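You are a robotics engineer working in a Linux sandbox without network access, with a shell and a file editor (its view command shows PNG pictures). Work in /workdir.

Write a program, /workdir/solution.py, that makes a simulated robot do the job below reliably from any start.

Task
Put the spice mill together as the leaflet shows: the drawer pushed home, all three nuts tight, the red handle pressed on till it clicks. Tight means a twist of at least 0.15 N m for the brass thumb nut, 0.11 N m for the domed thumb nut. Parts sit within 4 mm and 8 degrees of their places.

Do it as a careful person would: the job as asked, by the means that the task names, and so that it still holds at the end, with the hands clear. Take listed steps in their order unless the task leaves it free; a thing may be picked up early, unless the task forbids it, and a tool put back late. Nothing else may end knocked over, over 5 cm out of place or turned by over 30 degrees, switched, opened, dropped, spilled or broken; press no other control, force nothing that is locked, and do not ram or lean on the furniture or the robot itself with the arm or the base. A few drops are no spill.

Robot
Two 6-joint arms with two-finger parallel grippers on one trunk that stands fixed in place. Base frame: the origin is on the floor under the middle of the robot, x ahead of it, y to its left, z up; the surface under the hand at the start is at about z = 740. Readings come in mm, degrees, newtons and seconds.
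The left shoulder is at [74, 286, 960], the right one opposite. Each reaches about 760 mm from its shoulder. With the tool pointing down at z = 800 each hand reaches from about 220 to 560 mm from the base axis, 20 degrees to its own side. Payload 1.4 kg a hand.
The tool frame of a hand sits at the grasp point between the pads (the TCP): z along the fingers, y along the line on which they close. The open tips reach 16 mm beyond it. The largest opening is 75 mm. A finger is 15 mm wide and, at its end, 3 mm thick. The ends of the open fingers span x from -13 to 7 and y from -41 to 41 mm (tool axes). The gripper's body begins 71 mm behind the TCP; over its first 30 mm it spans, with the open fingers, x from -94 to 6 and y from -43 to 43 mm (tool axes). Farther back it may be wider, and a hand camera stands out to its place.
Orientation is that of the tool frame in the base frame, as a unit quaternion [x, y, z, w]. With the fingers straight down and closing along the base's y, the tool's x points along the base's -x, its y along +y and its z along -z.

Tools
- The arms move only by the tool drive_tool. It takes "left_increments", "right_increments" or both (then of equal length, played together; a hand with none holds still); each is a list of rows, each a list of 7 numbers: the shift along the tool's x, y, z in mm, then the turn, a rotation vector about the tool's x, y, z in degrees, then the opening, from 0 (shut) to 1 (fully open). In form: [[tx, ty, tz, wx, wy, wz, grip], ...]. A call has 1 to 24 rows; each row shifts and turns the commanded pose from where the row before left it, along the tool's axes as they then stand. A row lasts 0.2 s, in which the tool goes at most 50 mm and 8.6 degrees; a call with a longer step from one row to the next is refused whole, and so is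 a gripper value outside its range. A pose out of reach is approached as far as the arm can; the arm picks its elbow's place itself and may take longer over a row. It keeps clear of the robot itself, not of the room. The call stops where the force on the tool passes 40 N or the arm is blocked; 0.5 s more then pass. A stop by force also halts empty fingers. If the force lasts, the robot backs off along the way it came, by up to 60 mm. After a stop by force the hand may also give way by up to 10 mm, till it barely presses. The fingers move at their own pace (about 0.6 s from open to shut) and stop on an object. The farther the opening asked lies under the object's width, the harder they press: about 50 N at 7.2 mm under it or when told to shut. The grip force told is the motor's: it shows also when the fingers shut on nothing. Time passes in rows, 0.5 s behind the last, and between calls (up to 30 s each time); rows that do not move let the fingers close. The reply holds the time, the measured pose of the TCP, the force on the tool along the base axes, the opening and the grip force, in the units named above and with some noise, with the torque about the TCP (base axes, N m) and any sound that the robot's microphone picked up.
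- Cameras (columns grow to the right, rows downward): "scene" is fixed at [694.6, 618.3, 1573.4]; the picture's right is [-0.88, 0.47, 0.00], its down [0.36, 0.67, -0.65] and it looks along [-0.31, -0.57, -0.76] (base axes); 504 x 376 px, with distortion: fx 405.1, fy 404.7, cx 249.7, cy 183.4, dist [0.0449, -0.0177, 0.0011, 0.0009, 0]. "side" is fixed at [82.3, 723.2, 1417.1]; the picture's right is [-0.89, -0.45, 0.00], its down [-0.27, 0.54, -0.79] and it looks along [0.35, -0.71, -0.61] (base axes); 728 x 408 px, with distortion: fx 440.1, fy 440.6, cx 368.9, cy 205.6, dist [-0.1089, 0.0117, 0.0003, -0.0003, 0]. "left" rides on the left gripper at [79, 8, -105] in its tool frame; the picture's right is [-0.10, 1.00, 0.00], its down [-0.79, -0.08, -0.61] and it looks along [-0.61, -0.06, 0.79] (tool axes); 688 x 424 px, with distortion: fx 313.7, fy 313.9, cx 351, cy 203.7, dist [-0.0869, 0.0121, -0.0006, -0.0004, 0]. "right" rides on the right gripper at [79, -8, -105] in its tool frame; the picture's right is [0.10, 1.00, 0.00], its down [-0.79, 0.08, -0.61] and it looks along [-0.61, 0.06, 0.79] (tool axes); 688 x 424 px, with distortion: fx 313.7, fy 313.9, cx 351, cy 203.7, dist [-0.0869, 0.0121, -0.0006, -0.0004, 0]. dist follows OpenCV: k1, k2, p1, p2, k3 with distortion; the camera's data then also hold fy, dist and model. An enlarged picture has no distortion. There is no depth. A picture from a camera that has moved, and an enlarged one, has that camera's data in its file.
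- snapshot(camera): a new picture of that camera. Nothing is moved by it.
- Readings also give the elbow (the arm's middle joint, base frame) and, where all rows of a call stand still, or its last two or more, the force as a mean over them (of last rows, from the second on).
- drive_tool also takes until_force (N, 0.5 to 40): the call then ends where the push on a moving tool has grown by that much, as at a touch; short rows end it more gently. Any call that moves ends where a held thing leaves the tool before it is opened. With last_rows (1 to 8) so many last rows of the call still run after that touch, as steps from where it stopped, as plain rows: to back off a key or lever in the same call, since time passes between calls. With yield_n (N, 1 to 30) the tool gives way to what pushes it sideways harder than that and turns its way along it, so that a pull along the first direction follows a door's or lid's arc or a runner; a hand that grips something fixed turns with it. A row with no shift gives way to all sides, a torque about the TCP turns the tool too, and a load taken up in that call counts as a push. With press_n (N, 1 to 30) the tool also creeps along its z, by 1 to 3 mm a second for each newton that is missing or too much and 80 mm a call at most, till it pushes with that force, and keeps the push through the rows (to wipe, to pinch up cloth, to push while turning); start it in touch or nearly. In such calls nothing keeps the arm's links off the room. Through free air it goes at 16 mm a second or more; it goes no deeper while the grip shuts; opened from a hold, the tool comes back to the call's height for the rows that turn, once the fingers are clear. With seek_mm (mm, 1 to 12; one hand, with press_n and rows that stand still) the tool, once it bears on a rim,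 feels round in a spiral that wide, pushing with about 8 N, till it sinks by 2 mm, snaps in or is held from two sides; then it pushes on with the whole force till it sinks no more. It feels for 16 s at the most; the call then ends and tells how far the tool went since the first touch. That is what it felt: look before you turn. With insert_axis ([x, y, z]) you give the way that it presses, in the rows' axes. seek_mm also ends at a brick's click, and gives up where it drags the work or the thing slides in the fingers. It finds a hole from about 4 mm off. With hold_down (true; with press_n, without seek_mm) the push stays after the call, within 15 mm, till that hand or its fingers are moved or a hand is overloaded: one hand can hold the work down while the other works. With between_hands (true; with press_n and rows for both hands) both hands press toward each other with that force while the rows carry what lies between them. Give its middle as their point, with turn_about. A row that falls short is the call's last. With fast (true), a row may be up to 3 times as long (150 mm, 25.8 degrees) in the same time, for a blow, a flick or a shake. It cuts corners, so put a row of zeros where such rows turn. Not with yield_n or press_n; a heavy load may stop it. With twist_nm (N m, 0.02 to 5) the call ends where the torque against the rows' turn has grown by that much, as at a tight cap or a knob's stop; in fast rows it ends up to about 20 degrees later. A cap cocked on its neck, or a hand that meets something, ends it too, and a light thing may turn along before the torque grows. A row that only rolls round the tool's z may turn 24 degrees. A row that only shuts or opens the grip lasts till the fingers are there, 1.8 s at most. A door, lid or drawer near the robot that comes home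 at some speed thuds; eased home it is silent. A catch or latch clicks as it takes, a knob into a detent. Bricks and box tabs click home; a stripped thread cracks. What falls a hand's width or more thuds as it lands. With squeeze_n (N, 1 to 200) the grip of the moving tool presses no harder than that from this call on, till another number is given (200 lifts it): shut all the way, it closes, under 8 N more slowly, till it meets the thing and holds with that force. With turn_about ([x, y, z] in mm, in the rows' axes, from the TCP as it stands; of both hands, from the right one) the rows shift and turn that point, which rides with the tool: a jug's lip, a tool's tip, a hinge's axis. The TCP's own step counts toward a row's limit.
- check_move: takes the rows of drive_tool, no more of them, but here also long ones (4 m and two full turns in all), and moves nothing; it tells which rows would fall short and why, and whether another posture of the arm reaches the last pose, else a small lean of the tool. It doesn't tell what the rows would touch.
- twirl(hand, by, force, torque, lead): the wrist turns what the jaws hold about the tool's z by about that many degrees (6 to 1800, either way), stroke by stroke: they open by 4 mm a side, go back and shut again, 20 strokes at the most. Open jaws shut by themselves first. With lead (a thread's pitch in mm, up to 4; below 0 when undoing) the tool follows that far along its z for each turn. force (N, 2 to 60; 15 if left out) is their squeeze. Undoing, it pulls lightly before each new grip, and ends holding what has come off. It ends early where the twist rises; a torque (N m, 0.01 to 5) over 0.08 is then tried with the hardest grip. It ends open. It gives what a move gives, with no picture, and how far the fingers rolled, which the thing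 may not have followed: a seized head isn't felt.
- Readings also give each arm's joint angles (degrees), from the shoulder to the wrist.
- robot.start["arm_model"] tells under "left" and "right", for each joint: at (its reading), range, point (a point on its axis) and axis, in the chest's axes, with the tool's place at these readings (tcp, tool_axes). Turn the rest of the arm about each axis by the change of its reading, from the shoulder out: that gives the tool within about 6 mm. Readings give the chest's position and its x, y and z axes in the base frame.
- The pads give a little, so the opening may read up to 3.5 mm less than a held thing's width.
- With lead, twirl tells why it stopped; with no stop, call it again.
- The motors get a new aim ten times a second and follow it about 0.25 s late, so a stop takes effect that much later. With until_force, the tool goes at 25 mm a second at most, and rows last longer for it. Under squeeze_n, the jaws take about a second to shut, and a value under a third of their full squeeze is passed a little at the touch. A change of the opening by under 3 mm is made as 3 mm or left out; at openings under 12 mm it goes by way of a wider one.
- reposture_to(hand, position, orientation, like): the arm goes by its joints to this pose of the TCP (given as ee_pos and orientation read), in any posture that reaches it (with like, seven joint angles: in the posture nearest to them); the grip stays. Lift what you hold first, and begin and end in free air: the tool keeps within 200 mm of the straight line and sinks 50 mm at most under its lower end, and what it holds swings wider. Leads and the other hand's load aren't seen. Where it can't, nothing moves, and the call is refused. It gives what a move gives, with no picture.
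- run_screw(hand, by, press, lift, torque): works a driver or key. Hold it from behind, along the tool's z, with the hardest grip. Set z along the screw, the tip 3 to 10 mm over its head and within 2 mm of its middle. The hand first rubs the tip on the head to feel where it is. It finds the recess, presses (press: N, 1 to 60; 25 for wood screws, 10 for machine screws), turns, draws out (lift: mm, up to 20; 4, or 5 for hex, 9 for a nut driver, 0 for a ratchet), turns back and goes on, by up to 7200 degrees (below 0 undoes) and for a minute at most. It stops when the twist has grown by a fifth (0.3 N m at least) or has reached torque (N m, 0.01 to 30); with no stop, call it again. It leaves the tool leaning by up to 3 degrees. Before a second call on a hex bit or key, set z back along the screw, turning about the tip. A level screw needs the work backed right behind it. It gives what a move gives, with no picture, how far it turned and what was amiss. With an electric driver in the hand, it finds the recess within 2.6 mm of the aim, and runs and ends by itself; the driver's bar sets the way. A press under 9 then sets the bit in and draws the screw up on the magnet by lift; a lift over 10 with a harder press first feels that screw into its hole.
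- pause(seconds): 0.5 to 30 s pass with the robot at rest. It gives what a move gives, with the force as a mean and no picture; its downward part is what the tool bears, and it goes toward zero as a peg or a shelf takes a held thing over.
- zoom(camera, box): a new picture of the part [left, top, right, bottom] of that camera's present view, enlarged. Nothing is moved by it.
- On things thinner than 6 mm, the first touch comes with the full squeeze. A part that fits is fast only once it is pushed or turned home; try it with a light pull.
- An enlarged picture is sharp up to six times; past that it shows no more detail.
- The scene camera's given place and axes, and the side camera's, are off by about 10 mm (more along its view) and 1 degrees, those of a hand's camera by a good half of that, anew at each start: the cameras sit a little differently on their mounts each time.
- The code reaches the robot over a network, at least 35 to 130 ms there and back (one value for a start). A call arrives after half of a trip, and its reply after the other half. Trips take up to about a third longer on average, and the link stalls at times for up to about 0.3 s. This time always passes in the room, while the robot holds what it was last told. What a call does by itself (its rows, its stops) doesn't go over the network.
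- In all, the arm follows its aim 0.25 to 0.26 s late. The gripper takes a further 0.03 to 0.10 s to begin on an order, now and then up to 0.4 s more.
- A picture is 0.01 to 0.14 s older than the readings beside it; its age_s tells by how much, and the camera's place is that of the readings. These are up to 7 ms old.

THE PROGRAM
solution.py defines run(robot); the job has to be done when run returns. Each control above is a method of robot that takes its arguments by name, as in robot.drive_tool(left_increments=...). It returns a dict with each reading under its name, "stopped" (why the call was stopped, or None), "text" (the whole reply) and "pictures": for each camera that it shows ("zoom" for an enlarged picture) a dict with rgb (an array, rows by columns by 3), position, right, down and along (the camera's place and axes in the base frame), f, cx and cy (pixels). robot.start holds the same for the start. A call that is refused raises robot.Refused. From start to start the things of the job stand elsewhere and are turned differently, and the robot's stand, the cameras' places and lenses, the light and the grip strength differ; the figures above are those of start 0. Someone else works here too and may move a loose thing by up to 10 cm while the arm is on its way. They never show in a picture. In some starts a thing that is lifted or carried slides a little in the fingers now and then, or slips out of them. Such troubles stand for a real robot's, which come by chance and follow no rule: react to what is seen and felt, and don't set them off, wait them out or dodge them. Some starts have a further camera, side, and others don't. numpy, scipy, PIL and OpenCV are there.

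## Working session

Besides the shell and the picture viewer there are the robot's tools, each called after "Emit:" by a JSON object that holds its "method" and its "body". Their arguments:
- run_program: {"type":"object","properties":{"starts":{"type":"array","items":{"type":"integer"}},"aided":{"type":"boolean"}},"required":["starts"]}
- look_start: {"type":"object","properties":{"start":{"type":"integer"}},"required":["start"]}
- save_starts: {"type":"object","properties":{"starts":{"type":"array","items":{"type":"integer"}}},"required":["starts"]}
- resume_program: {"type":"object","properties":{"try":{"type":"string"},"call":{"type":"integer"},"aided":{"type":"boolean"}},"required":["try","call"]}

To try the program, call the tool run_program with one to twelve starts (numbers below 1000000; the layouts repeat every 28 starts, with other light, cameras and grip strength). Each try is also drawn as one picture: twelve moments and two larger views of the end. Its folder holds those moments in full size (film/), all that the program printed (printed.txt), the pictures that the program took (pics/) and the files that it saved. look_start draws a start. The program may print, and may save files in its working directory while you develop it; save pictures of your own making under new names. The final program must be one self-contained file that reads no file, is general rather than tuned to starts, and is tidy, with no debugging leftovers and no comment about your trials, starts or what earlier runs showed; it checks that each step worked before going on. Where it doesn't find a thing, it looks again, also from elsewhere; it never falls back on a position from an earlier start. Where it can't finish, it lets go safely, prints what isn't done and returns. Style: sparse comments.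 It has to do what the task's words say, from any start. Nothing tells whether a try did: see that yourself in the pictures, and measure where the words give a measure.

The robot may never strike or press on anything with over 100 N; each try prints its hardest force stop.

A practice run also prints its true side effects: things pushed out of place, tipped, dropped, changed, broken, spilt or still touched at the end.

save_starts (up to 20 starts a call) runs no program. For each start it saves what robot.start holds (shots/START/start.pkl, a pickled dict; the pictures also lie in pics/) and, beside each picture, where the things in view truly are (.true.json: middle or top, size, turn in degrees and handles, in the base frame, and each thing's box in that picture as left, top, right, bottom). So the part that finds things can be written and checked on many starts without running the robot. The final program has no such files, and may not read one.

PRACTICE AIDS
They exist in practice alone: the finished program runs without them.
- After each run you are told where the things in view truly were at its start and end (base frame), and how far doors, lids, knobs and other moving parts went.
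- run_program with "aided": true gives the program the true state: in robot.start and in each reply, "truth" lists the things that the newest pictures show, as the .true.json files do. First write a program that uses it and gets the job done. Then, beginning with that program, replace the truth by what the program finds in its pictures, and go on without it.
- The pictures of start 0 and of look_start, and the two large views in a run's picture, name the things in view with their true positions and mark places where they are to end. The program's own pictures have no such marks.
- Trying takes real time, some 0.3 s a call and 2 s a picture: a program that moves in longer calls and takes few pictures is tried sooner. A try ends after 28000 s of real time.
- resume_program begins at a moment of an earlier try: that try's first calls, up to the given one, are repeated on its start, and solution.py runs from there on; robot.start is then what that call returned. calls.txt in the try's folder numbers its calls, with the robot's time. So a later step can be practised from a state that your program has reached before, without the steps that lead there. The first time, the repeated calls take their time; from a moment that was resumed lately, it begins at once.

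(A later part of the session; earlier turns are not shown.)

```bash
cd /workdir; cat src/e_bench.py src/f_find.py
```

```text
# ---------------------------------------------------------------- the bench and the ways across it

Option = collections.namedtuple('Option', 'cost hand grip tool pose')
HOVER = 42.0
REGRASP = 5.0
NOTHING = np.zeros((0, 3))


def holders(green, cream):
    """Meshes of the pegs, the cup and the rests that are fixed to the boards."""
    pegs = [lathe([(0, 0), (7, 0), (7, 8), (2.2, 8), (2.2, 14), (0, 14)], cream @ shift(-110, y), 14) for y in (-20, 40)]
    cup = lathe([(0, 0), (21, 0), (21, 29), (15.5, 29), (15.5, 2), (0, 2)], cream @ shift(100, -105))
    rests = [block((7, 43), (y - 4.5, y + 4.5), (0, 9), T=green) for y in (72.5, 20.5)]
    return [*pegs, cup, block((77, 123), (-128, -82), (0, 5), 4, T=cream), *rests]


def lying(part, spot, yaw):
    """Pose of a round part on its side, with its top towards yaw."""
    return standing(spot + UP * part.radius, yaw) @ turn(y=90) @ shift(z=-part.height / 2)


def cheapest(takes, puts):
    """The cheapest pair of a way to take a part and a way to put it that share their grip."""
    return min(((takes[key].cost + puts[key].cost, takes[key], puts[key]) for key in takes if key in puts),
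               key=lambda pair: pair[0], default=(np.inf, None, None))


class Bench:
    """Knows where everything stands and where there is room for the hands."""

    def __init__(self, robot):
        self.hands = [Hand(robot, name) for name in ('left', 'right')]
        self.parts = make_parts()
        self.body = self.parts['body']
        self.body.seat = np.eye(4)
        self.boards, self.holders, self.fixed = [], [], NOTHING
        self.reserved = self.blocked = self.clutter = NOTHING
        self.tours, self.troubles = 0, (Trouble, robot.Refused)

    def set_boards(self, green, cream):
        """Takes the poses of the boards' tops. The leaflet leans behind them and the table ends before them."""
        self.boards, self.holders = [green, cream], holders(green, cream)
        self.centre = (green[:3, 3] + cream[:3, 3]) / 2 * (1, 1, 0) + TABLE * UP
        side = np.linspace(-150, 150, 61)
        edge = np.array([p for s in side for e in (-150, 150) for p in ((s, e, 0), (e, s, 0))])
        leaflet = [self.centre + (168 + 0.56 * z, y, z) for z in range(0, 270, 9) for y in range(-216, 217, 9)]
        self.fixed = np.vstack([*(apply(T, edge) for T in self.boards), *map(surface_points, self.holders), leaflet])

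    def homes(self, part):
        """Where a part lies if it is in its holder."""
        green, cream = self.boards
        return {'spindle': [cream @ shift(100, -105, 2)], 'crank': [green @ shift(25, 90.5, 9) @ turn(z=-90)],
                'washer': [cream @ shift(-110, y, 8) for y in (-20, 40)]}.get(part.name.split()[-1], [])

    def floor(self, P):
        on_board = sum(np.linalg.norm(np.maximum(np.abs(apply(inv(T), P)[..., :2]) - 130, 0), axis=-1) < 20 for T in self.boards)
        return TABLE + 10 * np.minimum(on_board, 1)

    def placed(self, *but):
        """The parts whose place is known and that no hand holds."""
        return [p for p in self.parts.values() if p.pose is not None and p not in but and all(h.part is not p for h in self.hands)]

    def mill(self):
        return [part for part in self.parts.values() if part.seat is not None]

    def set_mill(self, pose):
        for part in self.mill():
            part.pose = pose @ part.seat

    def lose(self, part, last):
        part.last = last
        for gone in self.mill() if part is self.body else [part]:
            gone.pose = None

    def safe_height(self):
        """Above this the hands are clear of the parts whose place is not known."""
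        tops = [part.height + (0 if part.seat is None else part.seat[2, 3]) for part in self.parts.values() if part.pose is None]
        return TABLE + 40 + max(tops, default=-np.inf)

    def cloud(self, *but):
        return np.vstack([self.fixed, self.clutter, self.blocked, *(apply(part.pose, part.cloud) for part in self.placed(*but))])

    def gap(self, tool, cloud, shut, opened):
        """Room between the gripper and its surroundings. The finger tips may come close to the table."""
        corners, P = apply(tool, gripper_corners(opened)), apply(inv(moved(tool, 3 * UP)), cloud)
        P = P[(np.abs(P - (-15, 0, -105)) < (140, 110, 145)).all(1)]
        above = corners[:, 2] - self.floor(corners)
        above[8:16] *= 6 if above[8:16].min() > 0 else 1
        return min(above.min(), gripper_distance(P, shut, opened).min(initial=25))

    def travel(self, hand, goal):
        """Moves a hand by the lowest way that is free."""
        start, end, hand.trim = hand.goal, hand.reach(goal), np.zeros(6)
        cloud, widths = self.cloud(), sorted((hand.width, hand.width if hand.part else hand.grip * 75))
        tree = cKDTree(cloud)

        def room(tool):
            gap = self.gap(tool, cloud, *widths)
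            if hand.part:
                P = apply(tool @ hand.load, hand.part.cloud[::len(hand.part.cloud) // 300 + 1])
                gap = min(gap, (P[:, 2] - self.floor(P)).min(), tree.query(P, distance_upper_bound=30)[0].min() - 2)
            return gap

        ends = [(tool[:3, 3], room(tool)) for tool in (hand.pose_at(start), goal)]
        best = (-np.inf, None)
        lowest = max(self.safe_height(), 830 * (norm(ends[0][0] - ends[1][0]) > 120))
        for height in (lowest, *(height for height in (830, 860, 895, 930, 970, 1015, 1060) if height > lowest)):
            path = [start, hand.ascent(start, height)[-1], hand.ascent(end, height)[-1], end]
            spare = 0.0
            for tool in map(hand.pose_at, hand.steps(path, 14)):
                need = min(15, *(0.6 * gap - 1 + 0.08 * norm(tool[:3, 3] - at) for at, gap in ends))
                spare = min(spare, room(tool) - need)
                if spare < best[0]:
                    break
            best = max(best, (spare, path), key=lambda way: way[0])
            if spare >= 0:
                break
        note('tight way', best[0], np.array([g for _, g in ends]), ' < '.join(f.name for f in _tb.extract_stack()[-2:-5:-1])) if best[0] < -2 else 0
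        if best[0] < -12:
            raise Trouble('there is no free way for the %s hand' % hand.name)
        hand.swing(best[1][1:])

    def park(self, hand):
        rest = pointing((250, -hand.kin.sign * 440, 990), -hand.kin.sign * 20)
        if norm(hand.pose[:3, 3] - rest[:3, 3]) > 40:
            self.travel(hand, rest)

    def use(self, hand):
        for other in self.hands:
            if other is not hand:
                self.park(other)

    def options(self, part, poses, away=HOVER * UP, leans=None, tip=0.0, grips=None):
        """For each hand and kind of grip, the best way to hold a part at one of the poses and to move it away.
        With tip, a part held from the side may stand that far askew."""
        reachable, found = [], {}
        for pose, (number, grip) in itertools.product(poses, enumerate(grips or part.grips)):
            if leans is not None and grip.lean not in leans:
                continue
            if tip and abs(grip.lean) > 45:
                heel = pose @ turn(z=heading(grip.pose[:3, 1]) - 90)
                pose = moved(heel @ turn(y=np.sign(grip.lean) * tip) @ inv(heel) @ pose, UP * part.radius * np.sin(np.radians(tip)))
            tool = pose @ grip.pose
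            if abs(tool[2, 1]) > 0.32 or tool[2, 2] > 0.05:
                continue
            for hand in self.hands:
                slack = hand.slack(moved(tool, away))
                if slack > 2 and (slack := min(slack, hand.slack(tool))) > 2:
                    cost = 5 / slack + (angle(tool[:3, 2], -UP) / 45) ** 2 + 20 * tool[2, 1] ** 2 + abs(hand.angles(tool)[5]) / 300
                    reachable.append(((hand.name, grip.lean if part.spin else number), Option(cost, hand, grip, tool, pose)))
        cloud = self.cloud(part)
        cloud = cloud[np.linalg.norm(cloud - poses[0][:3, 3], axis=1) < 330]
        for key, option in sorted(reachable, key=lambda item: item[1].cost):
            if key in found and found[key].cost < option.cost + 0.25:
                continue
            width = option.grip.width
            gap = gripper_distance(apply(inv(option.grip.pose), part.cloud), width + 12, width + 12).min() + 3
            for share in (0, 0.25, 0.55, 1):
                if gap > 2.5:
                    gap = min(gap, self.gap(moved(option.tool, away * share), cloud, width, width + 12))
            cost = option.cost + 12 / max(gap, 1) ** 1.5
            if gap > 2.5 and (key not in found or cost < found[key].cost):
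                found[key] = option._replace(cost=cost)
        return found

    def spots(self, part, things):
        """Free, level places for a part, in reach of the hands and apart from each other."""
        grid = self.centre + [(x, y, 0) for x in range(-160, 101, 15) for y in range(-450, 451, 15)]
        grid[:, 2] = self.floor(grid)
        size = np.ptp(part.box, axis=0)[:2].max() / 2
        level = np.all([self.floor(grid + (min(size, 35) + 12) * direction(a)) == grid[:, 2] for a in range(0, 360, 30)], axis=0)
        room = things.query(grid[:, :2])[0] - size
        reach = np.array([np.linalg.norm((grid - hand.kin.base)[:, :2], axis=1) for hand in self.hands])
        cost = np.maximum(reach - ((470,), (420,)), 0).T @ (0.1, 0.4) + np.maximum(260 - reach, 0).sum(0) - np.minimum(room, 75)
        found = []
        for k in np.argsort(cost):
            if level[k] and room[k] > (22 if part.spin else 0) and all(norm(grid[k] - spot) > 85 for spot in found):
                found.append(grid[k])
        return found[:6 if part.spin else 4]

    def rests(self, part, avoid):
        """Places and attitudes in which a part can be left: for each, the ways to put it there and to take it again."""
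        things = np.vstack([self.cloud(part), *avoid])
        things = cKDTree(things[things[:, 2] > TABLE + 11, :2])
        found, upright = [], part.pose[2, 2] > 0.7
        if part.name == 'spindle':
            return [(self.options(part, self.homes(part)),) * 2]
        for spot in self.spots(part, things):
            for yaw in (0,) if part.spin else range(0, 360, 30):
                pose = standing(spot, yaw) @ frame(-part.box.mean(0) * (1, 1, 0))
                if things.query(apply(pose, part.cloud)[:, :2])[0].min() > 9:
                    takes = self.options(part, [pose])
                    tipped = {} if upright else self.options(part, [pose], leans=SIDEWAYS, tip=16)
                    found.append(({**{key: o._replace(cost=o.cost + 1.5) for key, o in tipped.items()}, **takes}, takes))
            for yaw in () if upright or not part.spin else range(0, 360, 45):
                takes = self.options(part, [lying(part, spot, yaw)])
                found.append((takes, takes))
        return found

    def attitudes(self, part):
        """The part's pose, in each of the forms that look alike."""
        pose = part.pose
        if part.spin and abs(pose[2, 2]) < 0.7:
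            pose = pose @ turn(z=heading(-pose[2, :3]))
        return [pose, pose @ shift(z=part.height) @ turn(y=180) @ turn(z=180)] if part.flips else [pose]

    def ease(self, part):
        return min((option.cost for option in self.options(part, self.attitudes(part)).values()), default=np.inf)

    def route(self, part, goals):
        """The first move on the best way to one of the goals: how to take the part, how to put it, and whether that is all."""
        here = self.options(part, self.attitudes(part))
        cost, take, put = cheapest(here, goals or {})
        best = (cost, take, put, True)
        if here and cost > REGRASP + 2:
            rests = self.rests(part, [self.reserved] if goals is None else [])
            onward = [cheapest(takes, goals)[0] if goals is not None else cheapest(takes, takes)[0] / 4 for _, takes in rests]
            if goals is not None:
                onward = [min(rest, *(cheapest(takes, puts)[0] + REGRASP + more for (puts, _), more in zip(rests, onward)))
                          for (_, takes), rest in zip(rests, onward)]
            for (puts, _), rest in zip(rests, onward):
                cost, take, put = cheapest(here, puts)
                best = min(best, (cost + REGRASP + rest, take, put, False), key=lambda way: way[0])
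        if best[1] is None or best[0] == np.inf:
            raise Trouble('no grip can move the %s' % part.name)
        return best[1:]


# ---------------------------------------------------------------- finding things

SURE = 0.6


def tint(rgb):
    logs = np.log(rgb + 5)
    return np.stack([logs[..., 1], logs[..., 0] - logs[..., 1], logs[..., 2] - logs[..., 1]], axis=-1)


def likeness(tints, colour):
    """How well (0 to 1) tints go with a colour."""
    allowed = np.r_[0.6, 0.12 + 0.22 * np.abs(colour[1:])] * (1.4 if colour == STEEL else 1)
    return 1 / (1 + (((tints - colour) / allowed) ** 2).sum(-1) ** 2)


class Chart:
    """The table as from straight above, put together from several views: its tints and how busy it looks."""

    CELL = 2.5

    def __init__(self, views):
        x, y = np.mgrid[120:800:self.CELL, -880:680:self.CELL]
        self.places = np.dstack([x, y, np.full_like(x, TABLE + 14)])
        layers, merits = [], []
        for view in views:
            uv, sight = view.project(self.places), view.pose[:3, 3] - self.places
            power = view.gradient(0)[..., 2]
            busy = cv2.GaussianBlur(power / (power + 0.03), (0, 0), 2)
            layers.append(view.sample(np.dstack([tint(view.level(0)), busy]), uv))
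            merits.append(unit(sight)[..., 2] * view.inside(uv) * view.sample(view.clear(4), uv))
        best = np.argsort(merits, axis=0)[:-4:-1]
        merits = np.take_along_axis(np.array(merits), best, 0)
        layers = np.take_along_axis(np.array(layers), np.where(merits > 0.3, best, best[:1])[..., None], 0)
        self.seen = merits[0] > 0.3
        self.tints, self.busy = np.median(layers[..., :3], axis=0), np.median(layers[..., 3], axis=0) * self.seen

    def blur(self, image, size):
        return cv2.GaussianBlur(image.astype(np.float32), (0, 0), size / self.CELL)

    def mean(self, image, side):
        return cv2.blur(image.astype(np.float32), (int(side / self.CELL),) * 2)

    def peaks(self, image, apart, count):
        """The places where the image is highest."""
        image, found = image.copy(), []
        while len(found) < count and image.max() > 0:
            found.append(self.places.reshape(-1, 3)[image.argmax()])
            image[np.linalg.norm(self.places - found[-1], axis=2) < apart] = 0
        return found


def score(found):
    return found[0]


def facing(views, point, count):
    """The views that show a point best, the best one last."""
    def merit(view):
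        eye = view.pose[:3, 3]
        shows = view.inside(view.project(point), 12) and not hidden(eye, point[None], view.blocks)[0]
        return shows * view.f[0] * (eye - point)[2] / norm(eye - point) ** 2

    return [view for view in sorted(views, key=merit)[-count:] if merit(view) > 0]


def glance(shape, views, pose, reach, others=()):
    """Shifts a shape over the table to where the views show its edges best. Returns how well, and the pose."""
    ticks = np.linspace(-reach, reach, 11)
    shifts = np.array([(x, y, 0) for x in ticks for y in ticks])
    total, count = np.zeros(len(shifts)), 1e-6
    for view in views:
        size = view.f[0] / norm(view.pose[:3, 3] - pose[:3, 3])
        level = int(np.clip(np.log2(size * reach / 10 + 1e-3) + 0.5, 0, 3))
        edges = Edges(view, shape, pose, others, size * np.ptp(shape.points, axis=0).max() / 14, 60)
        if len(edges.P) > 8:
            uv = view.project(apply(pose, edges.P) + shifts[:, None]) / 2 ** level
            total += edge_strength(view.sample(view.gradient(level), uv), edges.normal).sum(1)
            count += len(edges.P)
    return total.max() / count, moved(pose, shifts[total.argmax()])


class Finder(Bench):
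    """Finds the boards and the parts in pictures."""

    def near(self, point, *but):
        """Meshes that may hide something at a point."""
        meshes = [part.mesh for part in self.placed(*but)] + self.holders
        meshes = [mesh for mesh in meshes if np.linalg.norm(mesh[0] - point, axis=1).min() < 110]
        return meshes + [hand.part.shape.at(hand.pose @ hand.load) for hand in self.hands if hand.part and hand.part not in but]

    def rested(self, part, pose):
        """The pose, let down onto the table or a board."""
        P = apply(pose, np.r_[part.shape.points, part.cloud])
        return moved(pose, UP * (self.floor(P) - P[:, 2]).max())

    def tipped(self, part, pose):
        """The pose of a part that has tipped over a board's edge, in a list that is empty if there is no edge."""
        middle, size = apply(pose, part.box.mean(0)), np.ptp(part.box, axis=0).max()
        ring = np.array([direction(a) for a in range(0, 360, 10)])
        slope = (self.floor(middle + (size / 2 + 5) * ring) - TABLE) @ ring
        for tilt in np.arange(590 / size, 36 if norm(slope) > 1 else 0, 2):
            T = self.rested(part, frame(middle, rot(np.cross(unit(slope), UP) * tilt)) @ frame(-middle) @ pose)
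            if apply(T, part.shape.points)[:, 2].min() < TABLE + 1:
                return [T]
        return []

    def adjust(self, part, views, pose, spread, yaw=8.0):
        """Fits a loose part near a pose. Returns how well it shows, and the pose."""
        middle, upright = apply(pose, part.box.mean(0)), abs(pose[2, 2]) > 0.7
        askew = abs(wrap(angle(pose[:3, 2], UP), 90)) > 3 or part.name == 'spindle' and not upright
        spread = (spread, spread, *((2.5, 6, 6) if askew else (1, 0.7, 0.7)), 0.1 if part.spin and upright else yaw)
        others = self.near(middle, part)
        seen, motion = refit([part.shape.at(pose)], views, frame(middle), spread, others)
        return seen * (0.5 + 0.5 * self.coloured(part, views, motion @ pose, others)), motion @ pose

    def coloured(self, part, views, pose, others):
        """How well the views show the part's colour at a pose."""
        P = apply(pose, part.cloud[::len(part.cloud) // 60 + 1] * 0.8 + part.box.mean(0) * 0.2)
        tints = [view.sample(view.level(0), view.project(P)[None])[0, ~hidden(view.pose[:3, 3], P, view.blocks + others)] for view in views]
        return likeness(np.median(tint(np.vstack(tints)), axis=0), part.colour) if sum(map(len, tints)) else 0.0

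    def postures(self, part, at):
        """The ways in which a part may rest at a place."""
        centred = frame(-part.box.mean(0))
        poses = [standing(at, yaw) @ centred for yaw in ((0,) if part.spin else range(-45, 46 if part is self.body else 315, 15))]
        if part.spin:
            poses += [lying(part, at, yaw) for yaw in range(0, 180 if part.flips else 360, 30) if part.height > 10]
            if not part.flips and part.name.endswith(('brass nut', 'burr')):
                poses.append(frame(at) @ turn(y=180) @ centred)
        return [self.rested(part, pose) for pose in poses]

    def identify(self, part, views, at, reach):
        """The way of resting near a place that fits the views best: how well, and the pose."""
        others = self.near(at, part)
        found = [glance(part.shape, views[-3:], pose, reach, others) for pose in self.postures(part, at)]
        poses = [self.rested(part, pose) for _, pose in found[:part.spin] + sorted(found[part.spin:], key=score)[-2:]]
        poses += [T for pose in (poses[0], poses[-1]) for T in self.tipped(part, pose)]
        return max((self.adjust(part, views, pose, max(reach / 4, 3), 10) for pose in poses), key=score)

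    def find_boards(self, views, chart):
        shape = Shape(block((-150, 150), (-150, 150), (-10, 0), 20))
        boards, busy = [], np.minimum(chart.busy, 0.4)
        outline = chart.mean(busy, 324) * 324 ** 2 - chart.mean(busy, 276) * 276 ** 2
        for colour in (GREEN, CREAM):
            cover = chart.mean(likeness(chart.tints, colour) * chart.seen, 300) * (outline / 28800 - chart.mean(busy, 276))
            if boards:
                cover *= np.linalg.norm(chart.places - boards[0][:3, 3] - (0, 590, 0), axis=2) < 110
            at = chart.peaks(cover, 1, 1)[0] - 4 * UP
            seeing = facing(views, at, 6)
            pose = max((glance(shape, seeing, standing(at, yaw), 40) for yaw in range(-12, 13, 3)), key=score)[1]
            pose, seen = fit(shape, seeing, pose, (6, 6, 0.3, 0.1, 0.1, 2))
            note('board', seen)
            if seen < 0.3:
                raise Trouble('a parts board was not found')
            boards.append(level(pose, TABLE + 10))
        self.set_boards(*boards)

    def open_table(self, chart, *but):
        """Mask of the places on the table where no part or holder is known to be."""
        x, y = (chart.places - self.centre)[..., :2].transpose(2, 0, 1)
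        things = np.vstack([self.fixed, *(apply(part.pose, part.cloud) for part in self.placed(*but))])
        free = cKDTree(things[things[:, 2] > TABLE + 11, :2]).query(chart.places[..., :2], distance_upper_bound=8)[0] > 7
        return free & chart.seen & (x > -225) & (x < np.where(abs(y) < 225, 165, 300)) & (abs(y) < 720)

    def cluttered(self, chart, free):
        """Mask of the wide, busy patches that are no parts."""
        busy = (chart.busy > 0.12) & free
        return (chart.mean(chart.mean(busy, 120) > 0.7, 130) > 0) & (chart.mean(busy, 25) > 0.6)

    def overlaps(self, part, pose):
        middle = apply(pose, part.box.mean(0))
        return any(norm((other.middle - middle)[:2]) < np.ptp(other.box, axis=0).min() / 2 + 6 for other in self.placed(part))

    def candidates(self, part, views, chart):
        """Likely poses of a part with how well each fits, the best first."""
        found = [self.adjust(part, seeing, pose, 3, 3) for pose in self.homes(part)
                 if (seeing := facing(views, apply(pose, part.box.mean(0)), 4)) and not self.overlaps(part, pose)]
        if max(found, key=score, default=(0,))[0] < 0.4:
            size, free = np.sort(np.ptp(part.box, axis=0))[1:].prod() ** 0.5 / 2, self.open_table(chart, part)
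            like = likeness(chart.tints, part.colour) * free
            like = np.maximum(chart.blur(like, size * 0.6) - 0.5 * chart.blur(like, size * 2.5), 0) + 0.1 * (part.colour == STEEL)
            busy = np.maximum(chart.blur(chart.busy * free, size * 0.8) - 0.7 * chart.blur(chart.busy * free, size * 2.5), 0) + 0.05
            x, y = (chart.places - self.centre)[..., :2].transpose(2, 0, 1)
            unlikely = self.cluttered(chart, free) | (x < -195) | (abs(y) > 620)
            for at in chart.peaks(like * busy * free * np.where(unlikely, 0.2, 1), size + 8, 8):
                if (seeing := facing(views, at, 4)) and max(found, key=score, default=(0,))[0] < SURE:
                    found += [f for f in [self.identify(part, seeing, at, max(8, 0.6 * size))] if not self.overlaps(part, f[1])]
        return sorted((f for f in found if f[0] > 0.22), key=score, reverse=True)

    def find_all(self, views):
        """Finds the boards and the parts, the plainest first. Returns the parts that are in doubt, with their likely poses."""
        chart, doubtful = Chart(views), {}
        self.find_boards(views, chart)
        for part in self.parts.values():
            found = self.candidates(part, views, chart)
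            seen, part.pose = found[0] if found else (0, None)
            note('found', part.name, seen, part.pose is not None and (part.middle, round(part.pose[2, 2], 2)), np.array([f[0] for f in found]))
            if seen < 0.5:
                doubtful[part] = found
        clutter = chart.places[::2, ::2][self.cluttered(chart, self.open_table(chart))[::2, ::2]] + 6 * UP
        self.clutter = clutter[[all(norm((P - part.middle)[:2]) > part.radius + 25 for part in self.placed()) for P in clutter]]
        return doubtful
```

```bash
cd /workdir; cat src/f_sight.py src/g_handle.py
```

```text
# ---------------------------------------------------------------- looking

SURVEY = ((250, -560, 930, -25, 0), (410, -540, 925, -75, 0), (430, -420, 925, 45, 0), (250, -340, 925, 10, -8), (380, -300, 945, 0, 15),
          (430, -230, 925, -65, 0), (330, -260, 905, 105, 0), (420, -110, 925, 75, 0), (250, -130, 930, 25, 0), (330, -30, 935, -20, 0))
FINGER_ENDS = ((0, -48, -25), (0, 48, -25), (0, -40, 16), (0, 40, 16))


class Lookout(Finder):
    """Keeps the poses of the parts up to date."""

    def tour(self, hand, raised=0):
        """Takes a hand's camera over its half of the table, picture by picture."""
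        self.use(hand)
        side, cloud = hand.kin.sign, self.cloud()
        for x, y, z, yaw, lean in SURVEY:
            y = y if side > 0 else -y - 50 * (y < -400) - 50 * (y < -500)
            angles = hand.reach(pointing((x, y, z), side * yaw, lean))
            for angles in hand.ascent(angles, 1050):
                tool = hand.pose_at(angles)
                if tool[2, 3] > max(z + raised - 1, self.safe_height()) and self.gap(tool, cloud, 0, 75) > 20:
                    self.travel(hand, tool)
                    yield hand.look()
                    break

    def survey(self):
        """Looks over the table, calibrates the arms on the pictures and finds everything in them."""
        views, mounted = [], []
        for hand in self.hands[::-1]:
            hand.fingers(75)
            for count, view in enumerate(self.tour(hand)):
                views.append(view)
                if count > 2 and hand not in mounted and find_mount(hand, hand.look(apply(hand.pose, FINGER_ENDS))):
                    mounted.append(hand)
        if len(mounted) < 2:
            raise Trouble('a hand camera does not show its fingers')
        calibrate(self.hands, [view.hand.locate(view) for view in views])
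        dump(self, 'calibrated')
        for part, candidates in self.find_all(views).items():
            self.confirm(part, candidates)
        for part in self.parts.values():
            if part.pose is None:
                self.search(part)

    def vantages(self, points, distance, *but):
        """Free hands and their poses for a clear view of some points, the best first and each from another side."""
        point, points = points.mean(0), points[::len(points) // 60 + 1]
        cloud, meshes, lowest, found = self.cloud(), self.near(point, *but), self.safe_height(), []
        for hand, yaw, lean, far in itertools.product(self.hands, range(0, 360, 30), (0, 18, 34), (1, 1.3, 1.7, 2.2)):
            tool = pointing(point, yaw, lean)
            tool = moved(tool, point - apply(tool @ hand.camera, unit((0, -0.3, 1)) * distance * far))
            if hand.part is None and tool[2, 3] > lowest and hand.slack(tool) > 4:
                shows = 1 - hidden((tool @ hand.camera)[:3, 3], points, meshes).mean() if meshes else 1
                found.append((far + lean / 100 + norm(tool[:3, 3] - hand.pose[:3, 3]) / 1000 - 1.5 * np.log(shows + 0.01), yaw, hand, tool))
        taken = []
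        for _, yaw, hand, tool in sorted(found, key=score):
            if all(abs(wrap(yaw - other)) > 45 for other in taken) and self.gap(tool, cloud, 0, 75) > 15:
                taken.append(yaw)
                yield hand, tool

    def views_of(self, points, count, distance, *but, pad=None):
        """Pictures of some points from several sides, enlarged round them if a margin is given."""
        views = []
        for hand, tool in list(itertools.islice(self.vantages(points, distance, *but), count)):
            self.use(hand)
            self.travel(hand, tool)
            views.append(hand.look(points, pad) if pad else hand.look())
        if not views:
            raise Trouble('a place is out of the cameras\' sight')
        return views

    def examine(self, part, views, reach):
        """How well enlarged pictures show a loose part at or near its pose, and its pose in them."""
        found = [self.adjust(part, views, part.pose, 5)]
        if found[0][0] < 0.5:
            found.append(self.identify(part, views, part.middle, reach))
        seen, pose = max(found, key=score)
        note('examine', part.name, np.array([f[0] for f in found]), apply(pose, part.box.mean(0)), apply(pose, part.box.mean(0)) - part.middle, pose[2, 2])
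        DEBUG(views[-1], [(part.shape, pose)], 'examine %s %.2f' % (part.name, seen))
        return seen, pose

    def confirm(self, part, candidates):
        """Takes a close look at the likely places of a part until one is certain. Tells whether the part was found."""
        found = [(0.24, None)]
        for seen, part.pose in candidates[:4]:
            if seen > SURE:
                found.append((seen, part.pose))
            elif not self.overlaps(part, part.pose):
                views = self.views_of(apply(part.pose, part.cloud), 2, 170 + part.radius, part, pad=18)
                found.append(self.examine(part, views, 10))
            if found[-1][0] > 0.38:
                break
        part.pose = max(found, key=score)[1]
        if part is self.body and part.pose is not None:
            self.set_mill(level(part.pose, TABLE))
        return part.pose is not None

    def search(self, part):
        """Looks for a part round the place where it was last seen, and then all over the table. Tells whether it was found."""
        if part.last is not None:
            views = self.views_of(np.array([np.r_[part.last[:2], TABLE + 20] + 60 * direction(a) for a in AROUND]), 4, 290)
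            part.last = None
            if self.confirm(part, self.candidates(part, views, Chart(views))):
                return True
        self.tours += 1
        views = [view for hand in self.hands if hand.part is None for view in self.tour(hand, self.tours % 2 * 24)]
        return self.confirm(part, self.candidates(part, views, Chart(views)))

    def find(self, part):
        if part.pose is None and not self.search(part):
            raise Trouble('the %s is nowhere to be seen' % part.name)

    def inspect(self, hand, part):
        """Looks at a loose part from where the hand is and corrects its pose."""
        seen, pose = self.examine(part, [hand.look(part.corners(part.pose), 16)], 12)
        if seen < 0.27:
            self.lose(part, part.middle)
            raise Trouble('the %s is not where it was' % part.name)
        part.pose = pose

    def sight_mill(self, view, spread=4.0, but=None):
        """Corrects the mill's pose from a picture."""
        mill, found = [part for part in self.mill() if part is not but], []
        self.set_mill(level(self.body.pose @ shift(z=75), TABLE))
        for size in (spread, 10.0):
            found.append(refit([part.mesh for part in mill], [view], self.body.pose @ shift(z=75), (size, size, 0.8, 0.3, 0.3, size * 0.7),
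                               self.near(self.body.middle, *mill), 3 * (size > 2)))
            if found[0][0] > 0.45:
                break
        seen, motion = max(found, key=score)
        note('mill', np.array([f[0] for f in found]), (motion @ self.body.pose)[:3, 3] - self.body.pose[:3, 3], rotvec(motion))
        DEBUG(view, [(Shape(*[p.mesh for p in mill]), motion)], 'mill %.2f' % seen) if seen < 0.45 else 0
        if seen < 0.3:
            self.lose(self.body, self.body.middle)
            raise Trouble('the mill is not where it was')
        self.set_mill(motion @ self.body.pose)

    def sight_load(self, hand, view, spread=1.0):
        """Corrects the held part's pose in the fingers from a picture."""
        part, found = hand.part, []
        for size in (spread, 3.5):
            found.append(refit([part.shape.at(view.tool @ hand.load)], [view], view.tool @ shift(z=11),
                               (1.5 * size, 0.4, 1.5 * size, 0.8, 3 * size, 0.8 if part.spin else 2),
                               self.near(view.tool[:3, 3], part), 3 * (size > 0.6)))
            if found[0][0] > 0.5:
                break
        seen, motion = max(found, key=score)
        note('load', part.name, np.array([f[0] for f in found]), (lambda c: (c[:3, 3], rotvec(c)))(inv(view.tool @ shift(z=11)) @ motion @ view.tool @ shift(z=11)))
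        if seen > 0.25:
            hand.load = inv(view.tool) @ motion @ view.tool @ hand.load

    def sight_on_mill(self, part, views, seat, spread):
        """How well a part shows near a place on the mill, and its pose there."""
        pose = self.body.pose @ seat
        seen, motion = refit([part.shape.at(pose)], views, self.body.pose @ frame(seat[:3, 3]), spread, self.near(pose[:3, 3], part))
        note('on mill', part.name, seen, (inv(self.body.pose) @ motion @ pose)[:3, 3], rotvec(motion))
        DEBUG(views[-1], [(part.shape, motion @ pose)], 'on mill %s %.2f' % (part.name, seen))
        return seen, inv(self.body.pose) @ motion @ pose

    def measure(self, part, seat, way, hand=None):
        """Looks how far a part stands off its seat on the way by which it goes there. Infinite if it is not on that way."""
        spread, seen, found = (*(0.7 + 2.3 * np.abs(unit(way))), 1.5, 1.5, 2), 0, seat
        if hand:
            view = hand.look(part.corners(self.body.pose @ seat), 30)
            self.sight_mill(view, but=part)
            seen, found = self.sight_on_mill(part, [view], seat, spread)
        if seen < 0.4 or norm((found - seat)[:3, 3]) > 2.2:
            views = self.views_of(apply(self.body.pose @ seat, part.cloud), 2, 180 + part.radius / 2, part, pad=40)
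            self.sight_mill(views[-1], but=part)
            seats = [frame(share * way) @ seat for share in np.linspace(0, 1, int(norm(way) / 9) + 2)]
            seen, found = max((self.sight_on_mill(part, views, guess, spread) for guess in seats), key=score)
        return (found - seat)[:3, 3] @ unit(way) if seen > 0.25 else np.inf

    def sight_crank(self, view):
        """Finds which way the crank points and how far it droops."""
        crank, handle = self.parts['crank'], self.parts['handle']
        self.sight_mill(view, but=crank)
        found = [(0.0, None)]
        for yaw in sorted(range(-180, 180, 10), key=abs):
            if max(found, key=score)[0] < 0.55:
                seat = turn(z=yaw) @ crank.seat
                seen, motion = refit([crank.shape.at(self.body.pose @ seat)], [view], self.body.pose @ seat @ shift(z=5), (0.5, 0.5, 0.7, 1, 2.5, 4),
                                     self.near(crank.middle, crank, handle), 2)
                found.append((seen, inv(self.body.pose) @ motion @ self.body.pose @ seat))
        seen, seat = max(found, key=score)
        note('crank', seen, heading(seat[:3, 0]), seat[:3, 3], 'droop', np.degrees(-seat[2, 0]), len(found))
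        DEBUG(view, [(crank.shape, self.body.pose @ seat)], 'crank %.2f' % seen)
        if seen < 0.3:
            raise Trouble('the crank does not show on the mill')
        if handle.seat is not None:
            handle.seat = seat @ inv(crank.seat) @ handle.seat
        crank.seat = seat
        self.set_mill(self.body.pose)


# ---------------------------------------------------------------- taking and putting parts

def spun(pose, like):
    """The pose, turned about its own z to come closest to another."""
    R = pose[:3, :3].T @ like[:3, :3]
    return pose @ turn(z=np.degrees(np.arctan2(R[1, 0] - R[0, 1], R[0, 0] + R[1, 1])))


class Handler(Lookout):
    """Moves parts about."""

    def pick(self, part, option, lift):
        """Takes a part. Tells whether it did: it does not if the part is not quite where it was thought to be."""
        hand, grip = option.hand, option.grip
        self.use(hand)
        part.pose, hand.grip = option.pose, min(grip.width + 12, 75) / 75
        self.travel(hand, moved(option.tool, HOVER * UP))
        if part is self.body:
            self.sight_mill(hand.look(part.corners(part.pose)))
        else:
            self.inspect(hand, part)
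        tool = (spun(part.pose, option.pose) if part.spin else part.pose) @ grip.pose
        if norm(tool[:3, 3] - option.tool[:3, 3]) > 7 or norm(rotvec(inv(tool) @ option.tool)) > 8:
            return False
        hand.line(moved(tool, 14 * UP))
        hand.line(tool, 5)
        hand.settle(tool, swing=2.5, tries=2)
        if not hand.pinch(grip.width):
            note('missed', hand.width, (inv(tool) @ hand.pose)[:3, 3])
            self.let_go(hand, grip.width + 12)
            self.lose(part, part.middle)
            raise Trouble('the fingers missed the %s' % part.name)
        note('pick', part.name, hand.name, grip.lean, 'off', (inv(tool) @ hand.pose)[:3, 3], 'width', hand.width)
        hand.part, hand.held, hand.taken = part, hand.width, option._replace(tool=tool, pose=tool @ inv(grip.pose))
        hand.load = frame((inv(hand.pose) @ tool)[:3, 3] * (1, 0, 1)) @ inv(grip.pose)
        if lift:
            hand.bear(-part.weight, part.middle)
            hand.line(moved(hand.pose, lift * UP), 10)
        return True

    def keep(self, hand):
        """Makes sure that the hand still has its part."""
        if hand.width < hand.held - 3:
            raise Trouble('the %s slipped out of the fingers' % hand.part.name)

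    def let_go(self, hand, width, rise=HOVER):
        hand.bears, hand.borne, hand.trim = 0.0, 0.0, np.zeros(6)
        hand.drive([hand.kin.inverse(hand.reading)], False)
        hand.fingers(width)
        hand.part = None
        hand.rise(rise)

    def put_down(self, option):
        hand = option.hand
        part = hand.part
        self.travel(hand, moved(option.tool, HOVER * UP))
        self.keep(hand)
        self.sight_load(hand, hand.look(part.corners(hand.pose @ hand.load)))
        pose = spun(option.pose, hand.pose @ hand.load) if part.spin else option.pose
        tool = pose @ inv(hand.load)
        if hand.slack(tool) < 0 or self.gap(tool, NOTHING, hand.width, hand.width + 12) < 0:
            pose = option.tool @ hand.load
            tool = moved(option.tool, UP * max((self.rested(part, pose) - pose)[2, 3], 0))
        hand.line(moved(tool, 8 * UP), 12)
        hand.bear(0.3 - part.weight)
        hand.line(moved(tool, -2 * UP), 3)
        pose = hand.pose @ hand.load
        note('put down', part.name, hand.name, option.grip.lean, (hand.pose - tool)[:3, 3], hand.force)
        self.let_go(hand, hand.width + 12)
        if pose[2, 2] > 0.7:
            pose = spun(standing(pose[:3, 3]), pose)
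        part.pose = option.pose if option is hand.taken else self.rested(part, pose)

    def fetch(self, part, goals, lift=HOVER):
        """Gets a part into a hand, by way of other grips where needed, and returns the goal that this grip can reach.
        Without goals, it puts the part out of the way."""
        for _ in range(8):
            take, put, last = self.route(part, goals)
            note('route', part.name, take.hand.name, take.grip.lean, take.cost, put.cost, last, put.pose[:3, 3], put.pose[2, 2])
            if self.pick(part, take, lift):
                if last:
                    return put
                self.put_down(put)
                lift = HOVER
                if goals is None:
                    return None
        raise Trouble('the %s could not be got hold of' % part.name)

    def line_up(self, hand, seat, like, offset, first=False):
        """Looks at the held part and the mill and returns the tool pose that holds the part off its seat by the offset."""
        self.keep(hand)
        held = hand.part.corners(hand.pose @ hand.load)
        view = hand.look(np.r_[held, held - unit(self.body.pose[:3, :3] @ offset) * (35 if first else 20)], 22 if first else 10)
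        self.sight_load(hand, view, 1.0 if first else 0.5)
        self.sight_mill(view, 3.0 if first else 1.0)
        DEBUG(view, [(hand.part.shape, view.tool @ hand.load), (Shape(*[p.mesh for p in self.mill()]), np.eye(4))], 'line up ' + hand.part.name)
        return self.aim_at(hand, seat, like, offset)

    def aim_at(self, hand, seat, like, offset):
        pose = self.body.pose @ frame(offset) @ seat
        return (spun(pose, like @ hand.load) if hand.part.spin else pose) @ inv(hand.load)

    def off_seat(self, hand, seat):
        """Where the held part is, as seen from its seat, in the mill's axes."""
        return (inv(self.body.pose) @ hand.pose @ hand.load)[:3, 3] - seat[:3, 3]

    def approach(self, hand, seat, like, entry):
        """Brings the held part to rest just above the place where it meets the mill."""
        tool = self.line_up(hand, seat, like, (entry + 3.5) * UP, True)
        hand.line(tool, 6)
        for _ in range(3):
            hand.settle(tool, 0.5)
            tool = self.line_up(hand, seat, like, (entry + 3.5) * UP)
            note('above', self.off_seat(hand, seat))
            if norm(self.off_seat(hand, seat)[:2]) < 0.7:
                break

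    def sink(self, hand, seat, like, height):
        """Lowers the held part along the mill's axis to a height above its seat, feeling round if it catches."""
        weight = hand.part.weight
        for radius in (2.5, 5.0, None):
            hand.bear(-weight)
            hand.line(self.aim_at(hand, seat, like, (height - 2) * UP), 3)
            top = self.off_seat(hand, seat)[2]
            note('sink', height, self.off_seat(hand, seat))
            if top < height + 1.8 or radius is None:
                return top < height + 1.8
            hand.bear(1.5 - weight)
            circle = [radius * min(k / 8, 1, (22 - k) / 3) * direction(45 * k) + UP * top for k in range(1, 23)]
            hand.drive([hand.reach(self.aim_at(hand, seat, like, offset)) for offset in circle])
            note('wiggle', radius, self.off_seat(hand, seat), hand.force)
            if self.off_seat(hand, seat)[2] < height + 1.8:
                return True

    def recover(self):
        """Gets the hands free and clear after a trouble, and finds what has gone missing."""
        self.blocked = NOTHING
        for hand in self.hands:
            hand.press(-hand.part.weight if hand.part else 0)
            if hand.part and hand.width < hand.held - 3:
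                self.lose(hand.part, hand.pose[:3, 3])
                hand.part = None
            if hand.squeezes and hand.part in (None, self.body):
                self.let_go(hand, hand.width + 12, 70)
            elif hand.pose[2, 3] < 965:
                hand.rise(70)
        if self.boards:
            self.find(self.body)
            for hand in self.hands:
                if hand.part:
                    self.use(hand)
                    self.put_down(hand.taken)
            for part in self.parts.values():
                if part.pose is None and part.last is not None:
                    self.search(part)
```

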